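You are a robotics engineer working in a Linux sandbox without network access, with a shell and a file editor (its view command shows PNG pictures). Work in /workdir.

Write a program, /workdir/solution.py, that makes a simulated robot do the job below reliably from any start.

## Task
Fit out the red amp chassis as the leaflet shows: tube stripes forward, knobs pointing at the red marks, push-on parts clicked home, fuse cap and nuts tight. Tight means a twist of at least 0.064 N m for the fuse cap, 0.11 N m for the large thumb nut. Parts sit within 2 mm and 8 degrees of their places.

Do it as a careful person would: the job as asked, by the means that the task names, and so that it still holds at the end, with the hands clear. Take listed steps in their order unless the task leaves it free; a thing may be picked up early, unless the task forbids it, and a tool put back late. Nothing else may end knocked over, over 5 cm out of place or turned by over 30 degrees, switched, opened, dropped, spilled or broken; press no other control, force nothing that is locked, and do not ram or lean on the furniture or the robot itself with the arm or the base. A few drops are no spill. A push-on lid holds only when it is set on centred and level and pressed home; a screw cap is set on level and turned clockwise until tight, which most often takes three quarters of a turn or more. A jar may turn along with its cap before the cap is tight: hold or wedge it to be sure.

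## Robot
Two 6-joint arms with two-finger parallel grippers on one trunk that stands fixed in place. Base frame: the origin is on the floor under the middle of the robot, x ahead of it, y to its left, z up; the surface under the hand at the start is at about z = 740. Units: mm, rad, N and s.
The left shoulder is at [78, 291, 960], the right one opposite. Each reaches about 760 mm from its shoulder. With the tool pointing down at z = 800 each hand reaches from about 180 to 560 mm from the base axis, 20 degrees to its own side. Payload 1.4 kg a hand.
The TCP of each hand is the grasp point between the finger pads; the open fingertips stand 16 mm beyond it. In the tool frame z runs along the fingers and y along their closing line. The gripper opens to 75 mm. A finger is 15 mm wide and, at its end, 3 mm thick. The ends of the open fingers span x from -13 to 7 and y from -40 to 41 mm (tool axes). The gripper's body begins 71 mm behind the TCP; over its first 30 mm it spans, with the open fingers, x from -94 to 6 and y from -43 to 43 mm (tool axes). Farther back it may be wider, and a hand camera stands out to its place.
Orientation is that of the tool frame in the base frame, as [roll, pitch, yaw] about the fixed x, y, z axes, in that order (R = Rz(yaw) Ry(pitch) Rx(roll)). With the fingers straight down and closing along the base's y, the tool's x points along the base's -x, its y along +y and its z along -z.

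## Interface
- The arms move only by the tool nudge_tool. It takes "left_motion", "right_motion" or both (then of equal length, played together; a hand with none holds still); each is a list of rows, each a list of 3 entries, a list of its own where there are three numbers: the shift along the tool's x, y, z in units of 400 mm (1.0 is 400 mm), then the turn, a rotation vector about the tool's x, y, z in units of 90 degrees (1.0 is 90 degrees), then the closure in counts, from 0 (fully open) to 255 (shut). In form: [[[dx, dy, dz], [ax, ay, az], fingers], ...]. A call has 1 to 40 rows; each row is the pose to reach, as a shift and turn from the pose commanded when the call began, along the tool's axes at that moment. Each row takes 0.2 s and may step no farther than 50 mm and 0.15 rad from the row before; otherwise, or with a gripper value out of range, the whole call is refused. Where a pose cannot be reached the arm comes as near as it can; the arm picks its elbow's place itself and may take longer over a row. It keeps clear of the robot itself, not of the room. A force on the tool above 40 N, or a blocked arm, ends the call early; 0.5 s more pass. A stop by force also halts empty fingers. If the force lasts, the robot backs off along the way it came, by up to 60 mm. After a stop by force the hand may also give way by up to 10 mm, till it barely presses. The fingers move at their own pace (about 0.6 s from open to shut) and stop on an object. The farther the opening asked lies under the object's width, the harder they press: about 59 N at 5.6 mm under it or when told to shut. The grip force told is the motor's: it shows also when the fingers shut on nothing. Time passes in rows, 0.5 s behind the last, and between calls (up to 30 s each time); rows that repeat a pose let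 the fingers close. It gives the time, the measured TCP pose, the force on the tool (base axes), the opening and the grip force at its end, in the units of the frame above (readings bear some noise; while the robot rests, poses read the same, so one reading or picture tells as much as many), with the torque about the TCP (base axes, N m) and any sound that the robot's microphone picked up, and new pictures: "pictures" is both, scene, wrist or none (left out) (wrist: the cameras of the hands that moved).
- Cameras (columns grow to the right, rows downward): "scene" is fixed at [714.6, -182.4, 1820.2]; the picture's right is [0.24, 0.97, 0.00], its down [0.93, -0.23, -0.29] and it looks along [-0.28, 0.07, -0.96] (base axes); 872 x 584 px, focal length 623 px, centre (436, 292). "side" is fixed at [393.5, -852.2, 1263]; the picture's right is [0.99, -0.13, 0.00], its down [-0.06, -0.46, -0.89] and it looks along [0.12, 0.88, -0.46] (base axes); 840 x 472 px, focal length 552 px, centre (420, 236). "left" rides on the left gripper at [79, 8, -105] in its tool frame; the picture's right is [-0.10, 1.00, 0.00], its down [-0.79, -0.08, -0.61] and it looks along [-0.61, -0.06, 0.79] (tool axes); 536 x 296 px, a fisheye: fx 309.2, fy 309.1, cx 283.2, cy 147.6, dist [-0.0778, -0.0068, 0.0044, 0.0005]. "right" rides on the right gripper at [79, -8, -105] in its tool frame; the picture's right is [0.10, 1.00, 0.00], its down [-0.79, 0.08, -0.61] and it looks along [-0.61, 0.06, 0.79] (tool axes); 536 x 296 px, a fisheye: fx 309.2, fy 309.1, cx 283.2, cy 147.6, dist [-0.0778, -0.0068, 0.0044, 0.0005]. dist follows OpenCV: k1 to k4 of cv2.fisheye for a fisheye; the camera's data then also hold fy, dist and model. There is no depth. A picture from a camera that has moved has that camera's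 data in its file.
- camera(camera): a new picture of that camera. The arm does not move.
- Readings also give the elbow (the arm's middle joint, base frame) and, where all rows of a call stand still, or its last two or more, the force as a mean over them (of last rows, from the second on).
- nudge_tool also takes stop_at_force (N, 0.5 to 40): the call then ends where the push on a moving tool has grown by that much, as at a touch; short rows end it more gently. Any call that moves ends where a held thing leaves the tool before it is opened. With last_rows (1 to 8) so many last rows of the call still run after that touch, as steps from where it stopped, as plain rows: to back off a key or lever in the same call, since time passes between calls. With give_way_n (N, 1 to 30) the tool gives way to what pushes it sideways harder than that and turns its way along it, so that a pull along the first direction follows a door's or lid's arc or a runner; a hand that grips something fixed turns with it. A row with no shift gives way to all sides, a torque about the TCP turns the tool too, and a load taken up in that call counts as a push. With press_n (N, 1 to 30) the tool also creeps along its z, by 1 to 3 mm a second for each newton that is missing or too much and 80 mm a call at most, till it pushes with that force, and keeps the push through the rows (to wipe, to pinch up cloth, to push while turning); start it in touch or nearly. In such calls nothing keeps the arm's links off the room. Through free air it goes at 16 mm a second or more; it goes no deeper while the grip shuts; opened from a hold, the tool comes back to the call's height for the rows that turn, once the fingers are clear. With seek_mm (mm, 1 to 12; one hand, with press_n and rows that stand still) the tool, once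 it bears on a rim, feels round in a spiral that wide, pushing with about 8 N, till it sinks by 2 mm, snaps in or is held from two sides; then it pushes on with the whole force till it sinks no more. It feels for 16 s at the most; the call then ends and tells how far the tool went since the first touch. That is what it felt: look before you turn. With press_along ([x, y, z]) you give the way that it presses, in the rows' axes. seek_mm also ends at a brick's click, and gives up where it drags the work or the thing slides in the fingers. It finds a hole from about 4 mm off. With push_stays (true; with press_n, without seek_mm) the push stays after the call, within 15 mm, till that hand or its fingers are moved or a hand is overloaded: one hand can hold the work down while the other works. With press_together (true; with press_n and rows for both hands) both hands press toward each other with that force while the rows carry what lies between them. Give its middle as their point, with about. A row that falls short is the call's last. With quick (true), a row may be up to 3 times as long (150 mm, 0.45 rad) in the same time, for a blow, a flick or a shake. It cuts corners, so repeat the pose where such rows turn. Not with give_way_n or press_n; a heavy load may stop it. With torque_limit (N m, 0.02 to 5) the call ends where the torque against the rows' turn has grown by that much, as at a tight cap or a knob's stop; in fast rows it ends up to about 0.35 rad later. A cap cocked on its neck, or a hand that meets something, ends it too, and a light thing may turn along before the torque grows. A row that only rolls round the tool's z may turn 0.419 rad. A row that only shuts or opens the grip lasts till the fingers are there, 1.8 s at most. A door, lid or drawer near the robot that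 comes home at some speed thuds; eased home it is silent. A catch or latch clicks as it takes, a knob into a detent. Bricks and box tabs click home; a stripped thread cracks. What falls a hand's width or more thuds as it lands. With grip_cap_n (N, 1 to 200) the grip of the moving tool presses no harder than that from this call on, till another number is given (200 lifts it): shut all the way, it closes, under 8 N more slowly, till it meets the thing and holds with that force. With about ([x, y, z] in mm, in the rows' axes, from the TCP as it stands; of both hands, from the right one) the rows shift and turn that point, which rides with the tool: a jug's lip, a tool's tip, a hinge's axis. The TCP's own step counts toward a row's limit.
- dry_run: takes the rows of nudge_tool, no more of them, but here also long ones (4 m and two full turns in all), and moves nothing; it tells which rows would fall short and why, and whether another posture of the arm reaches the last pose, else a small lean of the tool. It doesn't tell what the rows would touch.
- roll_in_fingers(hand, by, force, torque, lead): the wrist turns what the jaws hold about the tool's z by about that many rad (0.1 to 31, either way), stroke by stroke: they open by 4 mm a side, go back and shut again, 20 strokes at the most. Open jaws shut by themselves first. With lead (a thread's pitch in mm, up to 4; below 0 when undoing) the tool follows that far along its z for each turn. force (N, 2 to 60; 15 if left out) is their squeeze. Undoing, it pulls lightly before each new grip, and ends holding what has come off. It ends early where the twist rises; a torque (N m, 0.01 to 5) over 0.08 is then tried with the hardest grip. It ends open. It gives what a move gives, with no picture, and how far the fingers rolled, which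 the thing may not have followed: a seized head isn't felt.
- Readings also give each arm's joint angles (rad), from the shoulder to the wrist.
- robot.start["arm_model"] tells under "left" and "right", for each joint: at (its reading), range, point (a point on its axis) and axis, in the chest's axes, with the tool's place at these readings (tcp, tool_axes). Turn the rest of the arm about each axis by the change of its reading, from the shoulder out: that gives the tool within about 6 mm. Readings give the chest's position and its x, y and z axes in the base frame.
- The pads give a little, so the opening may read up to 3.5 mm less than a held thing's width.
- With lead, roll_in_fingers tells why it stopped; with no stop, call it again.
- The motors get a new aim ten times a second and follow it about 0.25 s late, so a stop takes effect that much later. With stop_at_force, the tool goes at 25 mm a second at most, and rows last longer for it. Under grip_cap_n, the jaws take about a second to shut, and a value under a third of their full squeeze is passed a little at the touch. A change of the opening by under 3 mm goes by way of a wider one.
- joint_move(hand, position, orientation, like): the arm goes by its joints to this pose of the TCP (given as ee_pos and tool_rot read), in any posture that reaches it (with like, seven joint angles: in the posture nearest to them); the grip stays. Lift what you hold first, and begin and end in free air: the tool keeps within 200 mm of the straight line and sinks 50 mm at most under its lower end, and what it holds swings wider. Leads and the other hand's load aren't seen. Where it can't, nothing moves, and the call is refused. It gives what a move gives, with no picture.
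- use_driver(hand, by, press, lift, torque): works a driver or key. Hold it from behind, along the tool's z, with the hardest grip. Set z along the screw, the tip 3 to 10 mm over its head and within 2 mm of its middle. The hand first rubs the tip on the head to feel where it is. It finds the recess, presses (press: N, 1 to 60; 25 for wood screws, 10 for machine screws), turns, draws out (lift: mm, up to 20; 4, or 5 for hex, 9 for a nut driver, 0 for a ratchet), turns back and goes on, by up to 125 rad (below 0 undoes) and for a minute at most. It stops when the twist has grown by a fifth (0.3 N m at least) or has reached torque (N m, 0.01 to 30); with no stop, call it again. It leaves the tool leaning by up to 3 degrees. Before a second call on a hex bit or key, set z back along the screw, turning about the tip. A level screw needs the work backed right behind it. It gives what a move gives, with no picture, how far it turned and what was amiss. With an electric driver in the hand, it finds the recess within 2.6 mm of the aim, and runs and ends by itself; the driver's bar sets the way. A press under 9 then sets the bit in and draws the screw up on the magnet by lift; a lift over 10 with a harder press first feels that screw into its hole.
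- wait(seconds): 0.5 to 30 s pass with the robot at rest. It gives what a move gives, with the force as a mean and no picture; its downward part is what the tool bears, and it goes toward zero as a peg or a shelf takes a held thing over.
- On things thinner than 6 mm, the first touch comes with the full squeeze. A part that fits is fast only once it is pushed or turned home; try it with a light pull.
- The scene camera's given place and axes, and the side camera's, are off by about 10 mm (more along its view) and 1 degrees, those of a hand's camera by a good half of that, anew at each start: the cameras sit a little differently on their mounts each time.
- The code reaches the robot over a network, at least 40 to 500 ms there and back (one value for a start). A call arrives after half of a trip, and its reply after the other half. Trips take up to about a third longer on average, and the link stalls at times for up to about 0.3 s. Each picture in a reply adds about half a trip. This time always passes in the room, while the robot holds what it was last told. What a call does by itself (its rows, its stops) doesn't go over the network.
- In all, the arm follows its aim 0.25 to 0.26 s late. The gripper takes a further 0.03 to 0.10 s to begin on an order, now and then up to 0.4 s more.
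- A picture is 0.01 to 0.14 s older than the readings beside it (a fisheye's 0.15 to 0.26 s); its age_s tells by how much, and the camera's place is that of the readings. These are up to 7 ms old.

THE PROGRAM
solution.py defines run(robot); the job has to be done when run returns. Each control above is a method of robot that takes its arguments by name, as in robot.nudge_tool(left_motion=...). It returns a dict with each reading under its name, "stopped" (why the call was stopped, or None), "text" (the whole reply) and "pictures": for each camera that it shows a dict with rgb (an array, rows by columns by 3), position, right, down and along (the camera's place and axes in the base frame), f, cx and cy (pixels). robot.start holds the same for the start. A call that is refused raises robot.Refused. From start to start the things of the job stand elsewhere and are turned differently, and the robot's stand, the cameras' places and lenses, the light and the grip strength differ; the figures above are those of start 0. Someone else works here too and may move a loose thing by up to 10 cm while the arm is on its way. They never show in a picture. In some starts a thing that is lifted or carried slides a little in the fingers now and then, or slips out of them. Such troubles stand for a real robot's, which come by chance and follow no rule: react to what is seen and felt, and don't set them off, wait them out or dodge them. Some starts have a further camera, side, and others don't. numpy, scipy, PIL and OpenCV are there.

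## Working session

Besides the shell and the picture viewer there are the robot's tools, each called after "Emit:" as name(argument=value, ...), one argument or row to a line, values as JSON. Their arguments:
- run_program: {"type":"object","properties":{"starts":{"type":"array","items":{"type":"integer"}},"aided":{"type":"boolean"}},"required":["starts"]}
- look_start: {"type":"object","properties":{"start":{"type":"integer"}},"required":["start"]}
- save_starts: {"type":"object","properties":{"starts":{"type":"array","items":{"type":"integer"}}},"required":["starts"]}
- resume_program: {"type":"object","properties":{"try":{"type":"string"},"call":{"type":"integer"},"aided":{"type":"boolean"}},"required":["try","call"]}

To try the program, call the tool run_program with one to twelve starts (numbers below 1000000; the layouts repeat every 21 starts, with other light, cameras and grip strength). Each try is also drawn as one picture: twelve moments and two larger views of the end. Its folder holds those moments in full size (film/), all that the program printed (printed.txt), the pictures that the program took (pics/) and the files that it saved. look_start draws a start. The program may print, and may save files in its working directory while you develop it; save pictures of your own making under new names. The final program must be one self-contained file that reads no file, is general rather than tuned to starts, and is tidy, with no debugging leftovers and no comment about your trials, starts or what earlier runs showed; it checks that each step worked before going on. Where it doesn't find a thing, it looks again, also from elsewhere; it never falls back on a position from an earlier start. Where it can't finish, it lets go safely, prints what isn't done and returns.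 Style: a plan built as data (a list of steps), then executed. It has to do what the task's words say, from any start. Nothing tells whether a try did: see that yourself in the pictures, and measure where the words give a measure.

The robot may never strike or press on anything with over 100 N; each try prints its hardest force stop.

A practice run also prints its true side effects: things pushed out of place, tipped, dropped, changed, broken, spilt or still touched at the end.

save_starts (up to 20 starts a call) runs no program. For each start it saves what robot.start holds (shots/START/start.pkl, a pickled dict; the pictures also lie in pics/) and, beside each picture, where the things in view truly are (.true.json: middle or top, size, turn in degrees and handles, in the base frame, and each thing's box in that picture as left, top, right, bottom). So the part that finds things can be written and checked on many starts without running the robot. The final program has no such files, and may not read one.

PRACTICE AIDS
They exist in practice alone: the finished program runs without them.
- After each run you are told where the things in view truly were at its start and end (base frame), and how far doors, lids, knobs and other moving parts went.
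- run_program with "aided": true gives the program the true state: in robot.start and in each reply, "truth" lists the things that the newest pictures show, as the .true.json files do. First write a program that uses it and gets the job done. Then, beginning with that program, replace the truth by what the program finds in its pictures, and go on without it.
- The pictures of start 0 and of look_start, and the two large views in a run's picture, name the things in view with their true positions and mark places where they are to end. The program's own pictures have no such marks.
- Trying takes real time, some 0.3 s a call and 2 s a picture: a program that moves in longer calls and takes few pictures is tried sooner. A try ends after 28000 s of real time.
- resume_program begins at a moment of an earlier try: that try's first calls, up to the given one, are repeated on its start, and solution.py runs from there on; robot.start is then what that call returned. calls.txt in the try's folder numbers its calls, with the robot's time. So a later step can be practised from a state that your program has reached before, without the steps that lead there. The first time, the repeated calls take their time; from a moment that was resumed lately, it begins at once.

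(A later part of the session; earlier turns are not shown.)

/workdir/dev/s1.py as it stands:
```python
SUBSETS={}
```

View /workdir/v/n1.png

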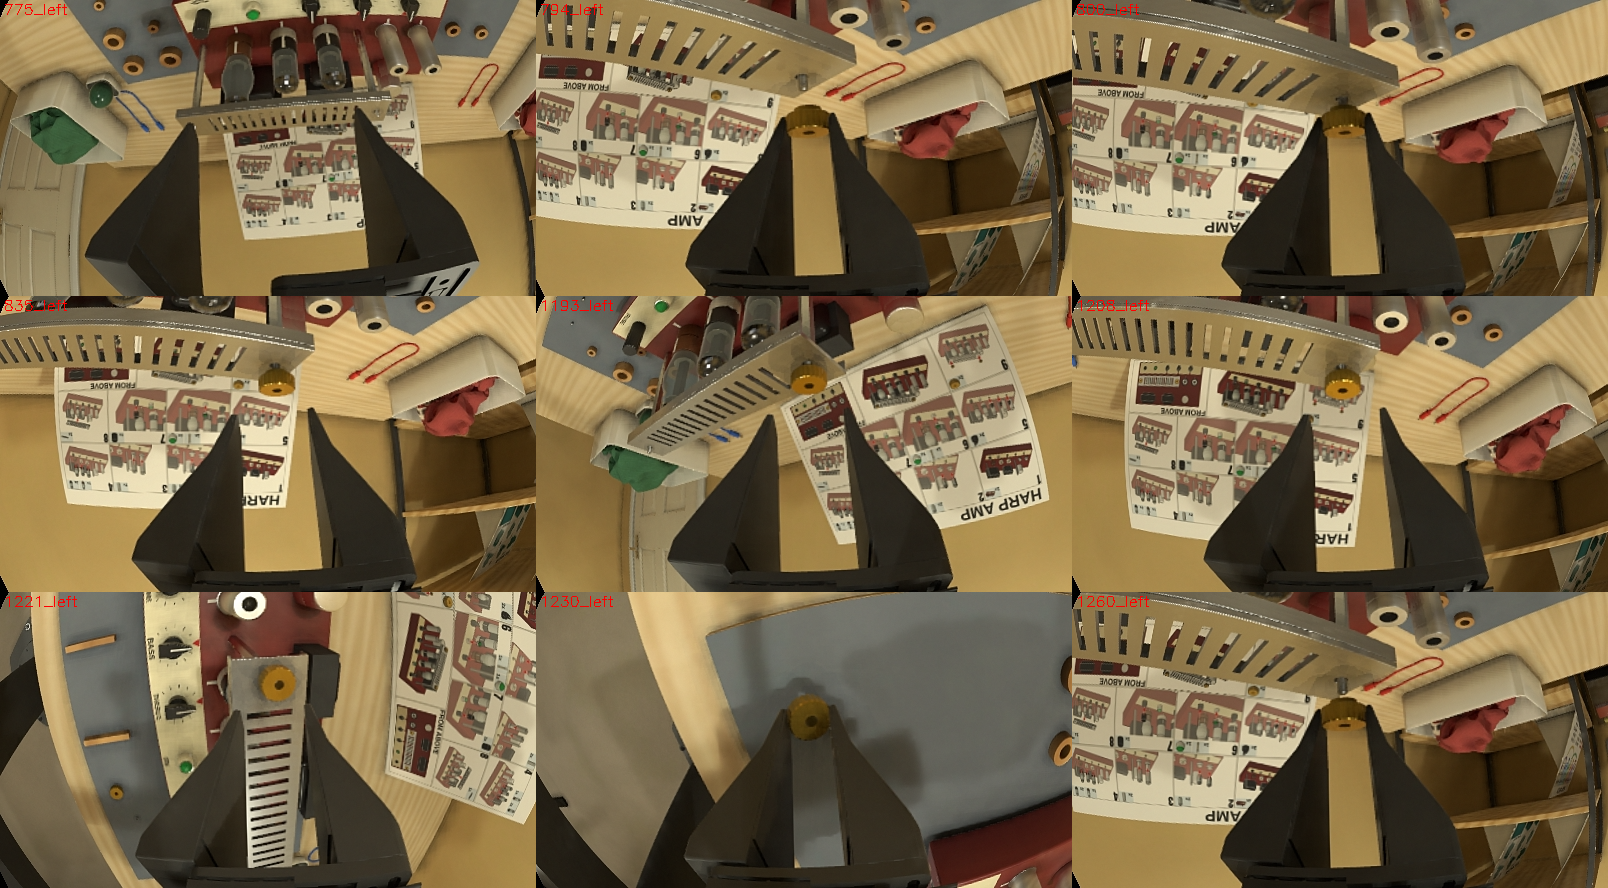

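```bash
cd /workdir; ls; md5sum solution.py dev/solution_031.py; cat dev/s1.py | head -80; diff -r src dev/src_031
```

```text
dev
pics
runs
shots
solution.py
src
start0
tools
v
25d38911eb49ad236fc11ce83562d950  solution.py
d9fc67e8916fb1498de28016d3ad0fd2  dev/solution_031.py
SUBSETS={n:[[13,14],[12,13,15]][n%2] for n in range(330,700)}; CAP_S=620
_open_to=Arm.open_to; INJECTED=set()
_slide=Arm.slide
def slide(arm,*a,**k):
    r=_slide(arm,*a,**k); f=sys._getframe(1)
    if f.f_code.co_name=='screw' and f.f_locals['step'] not in INJECTED and Fitter.height(arm,f.f_locals['target'])<f.f_locals['height']+4 and (arm.pose_at(arm.aim)-arm.pose())[Z,3]>3:
        INJECTED.add(f.f_locals['step']); raise Astray('INJECTED fault with the thread caught')
    return r
Arm.slide=slide
diff -r src/p7_finding.py dev/src_031/p7_finding.py
3c3
< COARSE, FINE, SURFACES = 0, 8, 16     # where the layers of a scan begin: blurred edges, sharp edges, materials
---
> COARSE, FINE = 0, 1
71a72
>         layers = self.edge_layers(unknown) + materials
73,78c74,78
<         self.maps = np.zeros((SURFACES + len(materials), height, width), np.int8)
<         for k, layer in enumerate(self.edge_layers(unknown)):
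<             for level, lines in (COARSE, cv2.dilate(layer, disc)), (FINE, layer):
<                 self.maps[level + k] = np.clip(lines - (.12 + cv2.blur(lines, (21, 21))), -1, 1) * 100
<         for k, layer in enumerate(materials):
<             self.maps[SURFACES + k] = np.clip(layer, -1, 1) * 100
---
>         self.maps = np.zeros((2, len(layers), height, width), np.int8)
>         for k, layer in enumerate(layers):
>             for level, spreaded in ((COARSE, cv2.dilate(layer, disc) if k < 8 else layer), (FINE, layer)):
>                 chance = .12 + cv2.blur(spreaded, (21, 21)) if k < 8 else 0
>                 self.maps[level, k] = np.clip(spreaded - chance, -1, 1) * 100
80c80
<         self.maps[:, seam] = np.minimum(self.maps[:, seam], 10)
---
>         self.maps[:, :, seam] = np.minimum(self.maps[:, :, seam], 10)
122c122
<         self.maps[:, footprint(self.picture, [body])] = 0
---
>         self.maps[:, :, footprint(self.picture, [body])] = 0
146,148c146,148
<         slopes = np.round(np.arctan2(ahead[..., 1], ahead[..., 0]) * 8 / np.pi).astype(int) % 8
<         layers = np.where(materials == EDGE, level + slopes, SURFACES + materials)
<         _, height, width = self.maps.shape
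---
>         layers = np.where(materials == EDGE, np.round(np.arctan2(ahead[..., 1], ahead[..., 0]) * 8 / np.pi).astype(int) % 8,
>                           8 + materials)
>         _, height, width = self.maps[level].shape
153,154c153,154
<         self.maps[-1, -1, -1] = 0
<         values = self.maps.take(index[:, :, None] + moves[:, None], mode="clip")
---
>         self.maps[level, -1, -1, -1] = 0
>         values = self.maps[level].take(index[:, :, None] + moves[:, None], mode="clip")
189c189
<         for k, layer in enumerate(scan.maps[SURFACES:-1]):
---
>         for k, layer in enumerate(scan.maps[FINE, 8:-1]):
diff -r src/p9_fitting.py dev/src_031/p9_fitting.py
47c47
<             place = target = None
---
>             place = None
59,66c59,62
<                     target = self.pick(part, move, step)
<                 if target is None:
<                     move = self.planner.plan_carry(holder, self.goal(step, part), tries < 2 and not self.behind())
<                     place = move.target[:3, 3]
<                     if not (move.final and self.ready(part)):
<                         self.hover(holder, move.target, 25)
<                         pictures, holder = [self.set_down(holder, move.target)], None
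<                         continue
---
>                     self.pick(part, move, step)
>                 move = self.planner.plan_carry(holder, self.goal(step, part), tries < 2 and not self.behind())
>                 place = move.target[:3, 3]
>                 if move.final and self.ready(part):
70,75c66,73
<                 part.fitted = step
<                 step.fasten(self, holder, step, target)
<                 self.check(holder, step, part)
<                 if self.world.clicks < sum(other.latched for other in self.world.parts):
<                     self.world.loosen()
<                 return
---
>                     part.fitted = step
>                     step.fasten(self, holder, step, target)
>                     self.check(holder, step, part)
>                     if self.world.clicks < sum(other.latched for other in self.world.parts):
>                         self.world.loosen()
>                     return
>                 self.hover(holder, move.target, 25)
>                 pictures, holder = [self.set_down(holder, move.target)], None
123d120
<         """Grip a part and lift it. One that already sits on its thread stays there, and its target is given."""
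144,146d140
<             if seated and step.turns and move.final:
<                 off = inverse(self.seat(step)) @ arm.pose() @ arm.held
<                 return self.seat(step) @ shift(*off[:2, 3]) @ turn(Z, heading(off))
```

Emit:
run_program(
  starts=[350,351],
  aided=true,
)

```text
start 350: the program ran to its end; ended at 499 s after 213 calls; force stops 0; side effects: none; picture: runs/032_start350/film.png
truly, at the start (base frame, mm): amp chassis middle [560.0, 95.0, 841.0], turned -90.0 degrees; ceramic fuse middle [535.0, -140.0, 765.0], turned -90.0 degrees; tube guard middle [393.0, 95.0, 766.0], turned -90.0 degrees; small preamp tube middle [619.0, 324.0, 777.0], turned -98.0 degrees; tube shield middle [436.0, 267.0, 782.0], turned 92.0 degrees; small preamp tube middle [601.0, 493.0, 768.0], turned 144.0 degrees; tube shield middle [407.0, 487.0, 773.0], turned -96.0 degrees; black power tube middle [701.0, -128.0, 755.0], turned -83.0 degrees; black power tube middle [610.0, -215.0, 794.0], turned -90.0 degrees; brown rectifier tube middle [421.0, -194.0, 767.0], turned 22.0 degrees; pointer knob middle [384.0, 280.0, 759.0], turned -119.0 degrees; pointer knob middle [473.0, 362.0, 759.0], turned 65.0 degrees; pointer knob middle [490.0, 450.0, 759.0], turned -105.0 degrees; green pilot jewel middle [665.0, -206.0, 758.0], turned -27.0 degrees; fuse cap middle [471.0, -100.0, 760.0], turned 118.0 degrees; large thumb nut middle [384.0, -48.0, 754.0], turned -87.0 degrees
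truly, at the end (base frame, mm): amp chassis middle [560.0, 95.0, 841.0], turned -90.0 degrees; ceramic fuse middle [535.0, -140.0, 765.0], turned -90.0 degrees; tube guard middle [549.0, 44.0, 920.0], turned -90.0 degrees; small preamp tube middle [619.0, 324.0, 777.0], turned -98.0 degrees; tube shield middle [436.0, 267.0, 782.0], turned 92.0 degrees; small preamp tube middle [601.0, 493.0, 768.0], turned 144.0 degrees; tube shield middle [407.0, 487.0, 773.0], turned -96.0 degrees; black power tube middle [701.0, -128.0, 755.0], turned -83.0 degrees; black power tube middle [610.0, -215.0, 794.0], turned -90.0 degrees; brown rectifier tube middle [421.0, -194.0, 767.0], turned 22.0 degrees; pointer knob middle [384.0, 280.0, 759.0], turned -119.0 degrees; pointer knob middle [473.0, 362.0, 759.0], turned 65.0 degrees; pointer knob middle [490.0, 450.0, 759.0], turned -105.0 degrees; green pilot jewel middle [665.0, -206.0, 758.0], turned -27.0 degrees; fuse cap middle [471.0, -100.0, 760.0], turned 118.0 degrees; large thumb nut middle [550.0, 145.0, 931.0], turned -103.0 degrees
first thumb nut: INJECTED fault with the thread caught
not done []
cpu 40 s, 45 pictures, 213 calls, 499 s, 393 MB

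start 351: the program ran to its end; ended at 622 s after 287 calls; force stops 2, the hardest at 40 N; side effects: amp nut1 is still touched; picture: runs/032_start351/film.png
truly, at the start (base frame, mm): amp chassis middle [510.0, -5.0, 841.0], turned -90.0 degrees; ceramic fuse middle [485.0, -240.0, 765.0], turned -90.0 degrees; tube guard middle [343.0, -5.0, 766.0], turned -90.0 degrees; small preamp tube middle [517.0, 221.0, 777.0], turned 89.0 degrees; tube shield middle [462.0, 397.0, 773.0], turned -15.0 degrees; small preamp tube middle [512.0, 314.0, 777.0], turned -130.0 degrees; tube shield middle [341.0, 393.0, 754.0], turned -23.0 degrees; black power tube middle [599.0, -251.0, 792.0], turned -22.0 degrees; black power tube middle [560.0, -315.0, 794.0], turned -90.0 degrees; brown rectifier tube middle [460.0, -240.0, 767.0], turned 19.0 degrees; pointer knob middle [382.0, 173.0, 759.0], turned -11.0 degrees; pointer knob middle [282.0, 213.0, 750.0], turned -156.0 degrees; pointer knob middle [312.0, 303.0, 759.0], turned -148.0 degrees; green pilot jewel middle [429.0, -385.0, 749.0], turned 155.0 degrees; fuse cap middle [419.0, -219.0, 760.0], turned 65.0 degrees; large thumb nut middle [280.0, -215.0, 745.0], turned 124.0 degrees
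truly, at the end (base frame, mm): amp chassis middle [510.0, -5.0, 841.0], turned -90.0 degrees; ceramic fuse middle [485.0, -240.0, 765.0], turned -90.0 degrees; tube guard middle [500.0, -56.0, 920.0], turned -90.0 degrees; small preamp tube middle [517.0, 221.0, 777.0], turned 89.0 degrees; tube shield middle [462.0, 397.0, 773.0], turned -15.0 degrees; small preamp tube middle [512.0, 314.0, 777.0], turned -130.0 degrees; tube shield middle [341.0, 393.0, 754.0], turned -23.0 degrees; black power tube middle [599.0, -251.0, 792.0], turned -22.0 degrees; black power tube middle [560.0, -315.0, 794.0], turned -90.0 degrees; brown rectifier tube middle [460.0, -241.0, 767.0], turned 19.0 degrees; pointer knob middle [382.0, 173.0, 759.0], turned -11.0 degrees; pointer knob middle [282.0, 213.0, 750.0], turned -156.0 degrees; pointer knob middle [312.0, 303.0, 759.0], turned -148.0 degrees; green pilot jewel middle [429.0, -385.0, 749.0], turned 155.0 degrees; fuse cap middle [442.0, -140.0, 829.0], turned 118.0 degrees; large thumb nut middle [280.0, -215.0, 745.0], turned 124.0 degrees
fuse cap: INJECTED fault with the thread caught
second thumb nut: stopped in row 8 (right hand): the force on the tool passed its limit at 40 N (the readings are from after the stop); the commanded pose is now the measured one
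second thumb nut: stopped in row 8 (right hand): the force on the tool passed its limit at 40 N (the readings are from after the stop); the commanded pose is now the measured one
second thumb nut: INJECTED fault with the thread caught
second thumb nut: it is no longer where it was
ENDED Overtime()
not done []
cpu 43 s, 60 pictures, 287 calls, 622 s, 391 MB
```

```bash
cd /workdir; grep -v "  pic\|near " runs/032_start350/trace.txt | awk '/==== step 14/,0' | cut -c1-220 | head -70; echo ------; grep -v "  pic\|near " runs/032_start351/trace.txt | cut -c1-220 | head -170
```

```text
  97  214s ==== step 14 first thumb nut
 101  223s     refined find thumb nut[-176.3 -143.3  755.5] t0 y-18 | true-est [ 0.3  0.3 -1.5] t0 y3
 101  223s inspected thumb nut[-175.5 -142.   754.5] t0 y-8 -> thumb nut[-176.3 -143.3  755.5] t0 y-18 | true-est [ 0.3  0.3 -1.5] t0 y3 score 59
 101  223s plan pick left cost 9.4 final True width 20 tool pitch 40 to [ -9.9  49.8 925.5] t0 grasp at [-4.1 -4.1 18.3] pick pitch 40
 104  230s    settled pick 0.0deg [ 0.2  0.5 -0.1]
 105  230s     refined fit thumb nut[-177.  -143.1  755.4] t0 y-18 | true-est [ 1.   0.1 -1.4] t0 y3
 106  232s    slid slide [-0.1  0.4  1.3]
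 109  239s    settled pick 0.3deg [-0.  -1.4  1.7]
 110  240s    shut 45 N open 17.7
 111  241s plan carry left cost 9.4 final True width 20 tool pitch 40 to [ -9.9  49.8 925.5] t0
 115  254s    settled hover 0.2deg [ 0.4  1.  -0.2]
 116  254s    held thumb nut[-10.3  49.4 952.6] t0 y-0 | true-est [-0.7  0.6 -1.6] t0 y21 open 17.7
 117  255s    slid slide [ 0.5  0.4 -0.2]
 118  257s    settled insert 0.1deg [-0.6 -0.3  0.1]
 121  262s    settled insert 0.2deg [-0.4  0.2  0.4]
 123  263s    slid slide [-0.4  0.3  0.2]
 124  265s    height dip 5.69 xy [ 0.3 -0.8] aim [ 0.  -0.   0.5]
 124  265s    height screw 5.69 xy [ 0.3 -0.8] aim [ 0.  -0.   0.5]
 125  270s    press 3 origin  z 947.6 lag -0.5 T 0.080 open 17.3 grip 42 rows 20
 126  271s    height screw 5.60 xy [0.3 0.2] aim [ 0.  -0.   5.7]
 127  272s    slid slide [-0.7 -0.   9.2]
 127  272s    height slide 6.53 xy [0.5 0.1] aim [ 0.  -0.  15.7]
 127  272s ## first thumb nut: INJECTED fault with the thread caught
 131  277s    slid slide [-0.9 -0.3 -2. ]
 131  277s plan pick left cost 9.5 final True width 20 tool pitch 40 to [ -9.9  49.8 925.5] t0 grasp at [ 4.1 -4.1 18.3] pick pitch 40
 134  286s    settled pick 0.4deg [0.6 0.1 2.8]
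 135  286s     refined fit thumb nut[-10.2  49.4 937. ] t0 y-130 | true-est [ 0.2  0.6 -1. ] t0 y-109
 136  288s    slid slide [ 0.7 -1.1  1.3]
 139  295s    settled pick 0.1deg [0.7 0.3 0.3]
 140  296s    shut 45 N open 17.5
 140  296s    height screw 6.08 xy [-0. -0.] aim [0.6 0.6 5.3]
 141  300s    press 3 origin  z 950.5 lag 0.0 T -0.010 open 17.4 grip 42 rows 14
 142  301s    height screw 6.42 xy [ 1.  -0.1] aim [0.  0.  6.1]
 143  302s    slid slide [-1.4 -0.   8.9]
 143  302s    height screw 7.22 xy [1.1 0.1] aim [ 0.   0.  16.1]
 204  484s    !! fit/screw [] stopped in row 13 (left hand): the torque grew by the amount asked; the commanded pose is now the measured one 
 208  491s    !! fit/screw [] stopped in row 4 (left hand): the torque grew by the amount asked; the commanded pose is now the measured one 
 211  494s    slid slide [ 0.5 -1.8  1.1]
 211  494s fitted
------
  61  118s sorted; missing [] guard[-166.     0.5  766.5] t0 y-0 387; dish[  58.2 -416.5  770.2] t0 y85 169; rectifier[ -50.  -236.2  768.4] t85 y100 178; shield[-47.5 402.  773. ] t0 y2 104; power tube[  90.7 -245.7  79
  61  118s ==== step 12 fuse cap
  65  148s     refined find fuse cap[ -90.8 -213.5  761.4] t0 y-8 | true-est [-0.2 -0.5 -1.4] t0 y155
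  65  148s inspected fuse cap[ -90.8 -214.   760.5] t0 y0 -> fuse cap[ -90.8 -213.5  761.4] t0 y-8 | true-est [-0.2 -0.5 -1.4] t0 y155 score 57
  65  148s plan pick right cost 6.8 final True width 19 tool pitch 40 to [ -68.2 -135.   818. ] t0 grasp at [-6.  -3.5 20.4] pick pitch 40
  68  157s    settled pick 0.2deg [0.4 0.6 0.7]
  69  157s     refined fit fuse cap[ -89.  -213.   761.4] t0 y-8 | true-est [-2.  -1.  -1.4] t0 y155
  70  159s    slid slide [ 1.7  2.5 -0.1]
  71  162s    settled pick 0.2deg [-0.2  0.4  0.2]
  72  163s    shut 45 N open 17.6
  73  164s plan carry right cost 6.3 final True width 19 tool pitch 40 to [ -68.2 -135.   818. ] t0
  75  171s    settled hover 0.2deg [ 1.  -0.6  1.9]
  76  171s    held fuse cap[ -69.1 -134.   858.9] t0 y45 | true-est [-0.9 -2.  -0.9] t0 y-153 open 17.6
  77  172s    slid slide [ 0.4 -0.5 -0.1]
  80  180s    settled insert 0.1deg [-0.3  0.1  0.8]
  82  181s    slid slide [-0.3  0.2  0.8]
  83  183s    height dip 1.97 xy [0.5 0.9] aim [ 0.  0. -1.]
  83  183s    height screw 1.97 xy [0.5 0.9] aim [ 0.  0. -1.]
  84  188s    press 3 origin  z 840.9 lag -0.0 T 0.070 open 17.6 grip 50 rows 22
  85  189s    height screw 2.94 xy [ 0.1 -1.6] aim [0. 0. 2.]
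  86  191s    slid slide [ 0.2 -0.   8.3]
  86  191s    height slide 3.71 xy [-0.3  0.1] aim [ 0.  0. 12.]
  86  191s ## fuse cap: INJECTED fault with the thread caught
  90  195s    slid slide [ 0.1  0.4 -1.9]
  90  195s plan pick right cost 8.2 final True width 19 tool pitch 40 to [ -68.1 -134.8  818. ] t0 grasp at [ 1.8 -6.7 20.4] pick pitch 40
  93  203s    settled pick 0.2deg [0.8 1.  0.5]
  94  203s     refined fit fuse cap[ -69.  -134.5  833.2] t0 y-101 | true-est [ 1.  -0.5 -1.2] t0 y56
  95  205s    slid slide [0.7 1.2 1.4]
  98  213s    settled pick 0.1deg [-1.1 -0.3 -0.6]
  99  214s    shut 45 N open 17.6
  99  214s    height screw 3.73 xy [-0. -0.] aim [-1.3  0.2  3.2]
 100  217s    press 3 origin  z 843.3 lag -0.5 T 0.050 open 17.6 grip 50 rows 12
 101  218s    height screw 4.89 xy [0.3 0.7] aim [0.  0.  3.7]
 102  220s    slid slide [-0.4 -0.5  8.2]
 102  220s    height screw 5.60 xy [0.4 0.6] aim [ 0.   0.  13.7]
 127  303s    !! fit/screw [] stopped in row 7 (right hand): the torque grew by the amount asked; the commanded pose is now the measured one 
 131  309s    !! fit/screw [] stopped in row 4 (right hand): the torque grew by the amount asked; the commanded pose is now the measured one 
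 134  312s    slid slide [-0.1 -1.1 -1.1]
 134  312s fitted
 134  312s ==== step 13 guard
 139  321s     refined find guard[-166.8   -0.2  768.2] t0 y0 | true-est [-0.2  0.2 -2.2] t0 y0
 139  321s inspected guard[-166.     0.5  766.5] t0 y-0 -> guard[-166.8   -0.2  768.2] t0 y0 | true-est [-0.2  0.2 -2.2] t0 y0 score 192
 139  321s plan pick right cost 1.7 final True width 48 tool pitch 40 to [-10.  -50.9 914.5] t0 grasp at [-0.  -6.3 10.7] pick pitch 40
 143  334s    settled pick 0.1deg [0.3 0.6 0.6]
 144  334s     refined fit guard[-166.8    0.8  767.6] t0 y-0 | true-est [-0.2 -0.8 -1.6] t0 y0
 145  336s    slid slide [0.3 0.5 0.3]
 148  343s    settled pick 0.3deg [-0.6  0.5 -0.2]
 149  344s    shut 60 N open 47.4
 150  345s plan carry right cost 1.4 final True width 48 tool pitch 40 to [-10.1 -50.8 914.5] t0
 153  354s    settled hover 0.3deg [-0.7  0.2  1.7]
 154  354s    held guard[ -9.3 -50.5 943.3] t0 y0 | true-est [-2.7 -1.5 -1.3] t1 y0 open 47.4
 155  355s    slid slide [-0.1 -0.3  0.8]
 158  363s    settled insert 0.1deg [ 0.4  1.  -0.8]
 162  370s    settled insert 0.1deg [ 0.3 -0.5  1.3]
 164  371s    slid slide [ 0.3 -0.4  1.1]
 165  374s    height dip 6.96 xy [1.5 1.6] aim [0. 0. 2.]
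 166  376s    height dip 3.27 xy [0.5 1.3] aim [-0.8  0.7 -0. ]
 167  377s    slid slide [-1.7 -1.  -5.1]
 167  377s    height leave 2.75 xy [1.9 1. ] aim [ 0.  0. -3.]
 170  380s    slid slide [-0.8  0.9 -1.7]
 174  385s     refined fit guard[ -9.5 -50.7 921. ] t0 y0 | true-est [-0.5 -0.3 -1. ] t0 y0
 174  385s fitted
 174  385s ==== step 15 second thumb nut
 178  395s     refined find thumb nut[-159.5 -259.5  754.7] t0 y-13 | true-est [-70.5  49.5  -9.7] t0 y-146
 178  395s inspected thumb nut[-159.8 -259.5  754.5] t0 y18 -> thumb nut[-159.5 -259.5  754.7] t0 y-13 | true-est [-70.5  49.5  -9.7] t0 y-146 score 64
 178  395s plan pick right cost 9.5 final True width 20 tool pitch 40 to [ -10.  -151.9  925.5] t0 grasp at [-2.9 -5.1 18.3] pick pitch 40
 182  409s    settled pick 0.0deg [0.7 0.5 0. ]
 183  409s     refined fit thumb nut[-159.9 -259.1  755.1] t0 y-13 | true-est [-70.1  49.1 -10.1] t0 y-146
 184  411s    slid slide [ 0.4 -0.5  0. ]
 185  413s    settled pick 0.3deg [ 0.6 -0.4 -0.1]
 186  415s    shut 45 N open 19.0
 187  416s plan carry right cost 7.6 final True width 20 tool pitch 40 to [ -10.  -151.9  925.5] t0
 190  424s    settled hover 0.3deg [-0.3 -0.2  0.1]
 191  424s    held thumb nut[  -9.5 -151.2  952.1] t0 y15 | true-est [-220.5  -58.8 -207.1] t0 y-146 open 19.0
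 192  426s    slid slide [ 0.6  0.8 -0.7]
 194  431s    settled insert 0.2deg [-0.2 -0.1  0.3]
 196  432s    slid slide [-0.3  0.1  0.5]
 197  434s    height dip 6.19 xy [3.5 2.7] aim [0.  0.  0.5]
 198  436s    height dip 6.39 xy [2.7 3.3] aim [-0.8  0.7 -0.8]
 199  438s    !! insert/probe/dip [] stopped in row 8 (right hand): the force on the tool passed its limit at 40 N (the readings are from after the stop); the commanded pose is now the measured one 
 199  438s ## second thumb nut: stopped in row 8 (right hand): the force on the tool passed its limit at 40 N (the readings are from after the stop); the commanded pose is now the measured one
 200  439s plan carry right cost 8.4 final True width 20 tool pitch 40 to [ -10.  -151.9  925.5] t0
 202  444s    settled hover 0.4deg [1.4 0.8 1.6]
 203  444s    held thumb nut[ -11.3 -152.2  950.1] t0 y-0 | true-est [-218.7  -57.8 -205.1] t0 y-146 open 18.4
 204  445s    slid slide [1.8 1.4 1.2]
 207  452s    settled insert 0.1deg [0.8 0.3 1.4]
 211  460s    settled insert 0.4deg [-0.1  1.7  2. ]
 213  461s    slid slide [ 0.9 -0.5  1.7]
 214  463s    !! insert/probe/dip [] stopped in row 8 (right hand): the force on the tool passed its limit at 40 N (the readings are from after the stop); the commanded pose is now the measured one 
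 214  463s ## second thumb nut: stopped in row 8 (right hand): the force on the tool passed its limit at 40 N (the readings are from after the stop); the commanded pose is now the measured one
 215  464s plan carry right cost 17.4 final False width 20 tool pitch 40 to [-160. -465.  740.] t0
 217  473s    settled hover 0.2deg [-0.9  0.5 -0.9]
 218  473s    held thumb nut[-159.2 -464.8  771.2] t0 y0 | true-est [-70.8 254.8 -26.2] t0 y-146 open 18.4
 219  475s    settled set_down 0.2deg [0.5 0.2 0.3]
 220  477s    slid slide [ 0.5  0.  -0.4]
 221  478s    slid slide [ 1.6 -0.4  0.1]
 222  480s    slid slide [ 1.2 -0.9 -3.9]
 225  483s    slid slide [ 0.8 -0.9 -0.9]
 229  489s     refined find thumb nut[-161.1 -462.9  745.7] t0 y6 | true-est [-68.9 252.9  -0.7] t0 y-146
 229  489s inspected thumb nut[-161.  -462.9  745.5] t0 y0 -> thumb nut[-161.1 -462.9  745.7] t0 y6 | true-est [-68.9 252.9  -0.7] t0 y-146 score 55
 229  489s plan pick right cost 10.8 final True width 20 tool pitch 30 to [ -10.1 -151.8  925.5] t0 grasp at [-4.2 -1.1 18.9] pick pitch 30
 232  496s    settled pick 0.2deg [ 0.2 -0.2 -1.8]
 233  496s     refined fit thumb nut[-161.5 -463.3  744.8] t0 y7 | true-est [-68.5 253.3   0.2] t0 y-146
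 234  498s    slid slide [ 0.9  0.8 -0.2]
 236  503s    settled pick 0.2deg [ 0.3  0.5 -0.2]
 237  504s    shut 45 N open 17.6
 238  506s plan carry right cost 8.7 final True width 20 tool pitch 30 to [ -10.1 -151.9  925.5] t0
 240  513s    settled hover 0.4deg [ 0.5 -0.8  1.7]
 241  513s    held thumb nut[ -10.9 -150.8  950.5] t0 y60 | true-est [-219.1  -59.2 -205.5] t0 y-146 open 17.6
 242  514s    slid slide [ 2.  -1.1  2.2]
 243  517s    settled insert 0.2deg [ 0.4  0.1 -0.6]
 245  518s    slid slide [ 0.7 -0.2 -0.6]
 246  520s    height dip 3.17 xy [ 0.1 -0. ] aim [0.  0.  0.5]
 246  520s    height screw 3.17 xy [ 0.1 -0. ] aim [0.  0.  0.5]
 247  524s    press 3 origin  z 947.5 lag -0.8 T 0.070 open 17.6 grip 50 rows 18
 248  526s    height screw 3.33 xy [-0.7  2.5] aim [ 0.  -0.   3.2]
 249  527s    slid slide [ 0.6 -2.5  9.8]
 249  527s    height slide 3.40 xy [-0.8  2.5] aim [ 0.  -0.  13.2]
 249  527s ## second thumb nut: INJECTED fault with the thread caught
 253  532s    slid slide [-1.8 -2.  -0.2]
 253  532s plan pick right cost 10.6 final True width 20 tool pitch 30 to [ -10.  -151.8  925.5] t0 grasp at [-3.  -3.  18.9] pick pitch 29
 255  536s    settled pick 0.3deg [ 0.  -0.4  0.4]
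 256  536s ## second thumb nut: it is no longer where it was
 256  536s plan pick right cost 11.5 final True width 20 tool pitch 30 to [ -10.  -151.8  925.5] t0 grasp at [ 2.1 -3.7 18.9] pick pitch 30
 258  544s    settled pick 0.2deg [ 0.3 -0.1  1.3]
 259  544s     refined fit thumb nut[  -9.  -149.7  934.6] t1 y-60 | true-est [-221.   -60.3 -189.6] t0 y-146
 260  546s    slid slide [ 1.1 -0.8 -0.4]
 262  551s    settled pick 0.2deg [ 0.4 -0.   0.4]
 263  552s    shut 45 N open 18.6
 263  552s    height screw 3.61 xy [-0. -0.] aim [-0.9  0.3  4. ]
 264  556s    press 3 origin  z 947.2 lag -0.4 T 0.120 open 18.6 grip 50 rows 16
 265  557s    height screw 4.00 xy [ 0.  -1.8] aim [ 0.  -0.   3.6]
 266  558s    slid slide [-0.3  1.7  9.5]
 266  558s    height screw 4.18 xy [ 0.1 -1.9] aim [ 0.  -0.  13.6]
 287  622s ## ENDED Overtime()
 287  622s Traceback (most recent call last):
  File "solution.py", line 2836, in run
    try: F.fit(step); note('fitted')
         ~~~~~^^^^^^
  File "solution.py", line 2356, in fit
    step.fasten(self, holder, step, target)
    ~~~~~~~~~~~^^^^^^^^^^^^^^^^^^^^^^^^^^^^
  File "solution.py", line 2609, in screw
    arm.open_to(arm.width + 9)
    ~~~~~~~~~~~^^^^^^^^^^^^^^^
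  File "solution.py", line 1276, in open_to
    self.press([self.aim], self.pose()[:3, 3], force, grip_cap_n=200)
    ~~~~~~~~~~^^^^^^^^^^^^^^^^^^^^^^^^^^^^^^^^^^^^^^^^^^^^^^^^^^^^^^^
  File "solution.py", line 2764, in wrapper
    r=old(*a,**k)
  File "solution.py", line 1268, in press
    self.send(rows, joint_torques(rows, carry(root, [point])[0], root[:3, :3] @ (0, 0, -force)) / STIFFNESS, **options)
    ~~~~~~~~~^^^^^^^^^^^^^^^^^^^^^^^^^^^^^^^^^^^^^^^^^^^^^^^^^^^^^^^^^^^^^^^^^^^^^^^^^^^^^^^^^^^^^^^^^^^^^^^^^^^^^^^^^^
  File "solution.py", line 1200, in send
    self.take(self.robot.nudge_tool(**{self.hand + "_motion": motion}, pictures="none", **options))
              ~~~~~~~~~~~~~~~~~~~~~^^^^^^^^^^^^^^^^^^^^^^^^^^^^^^^^^^^^^^^^^^^^^^^^^^^^^^^^^^^^^^^
  File "solution.py", line 2739, in call
    if s.last['time_s']>CAP_S: raise Overtime()
                               ^^^^^^^^^^^^^^^^
<run_path>.Overtime
```

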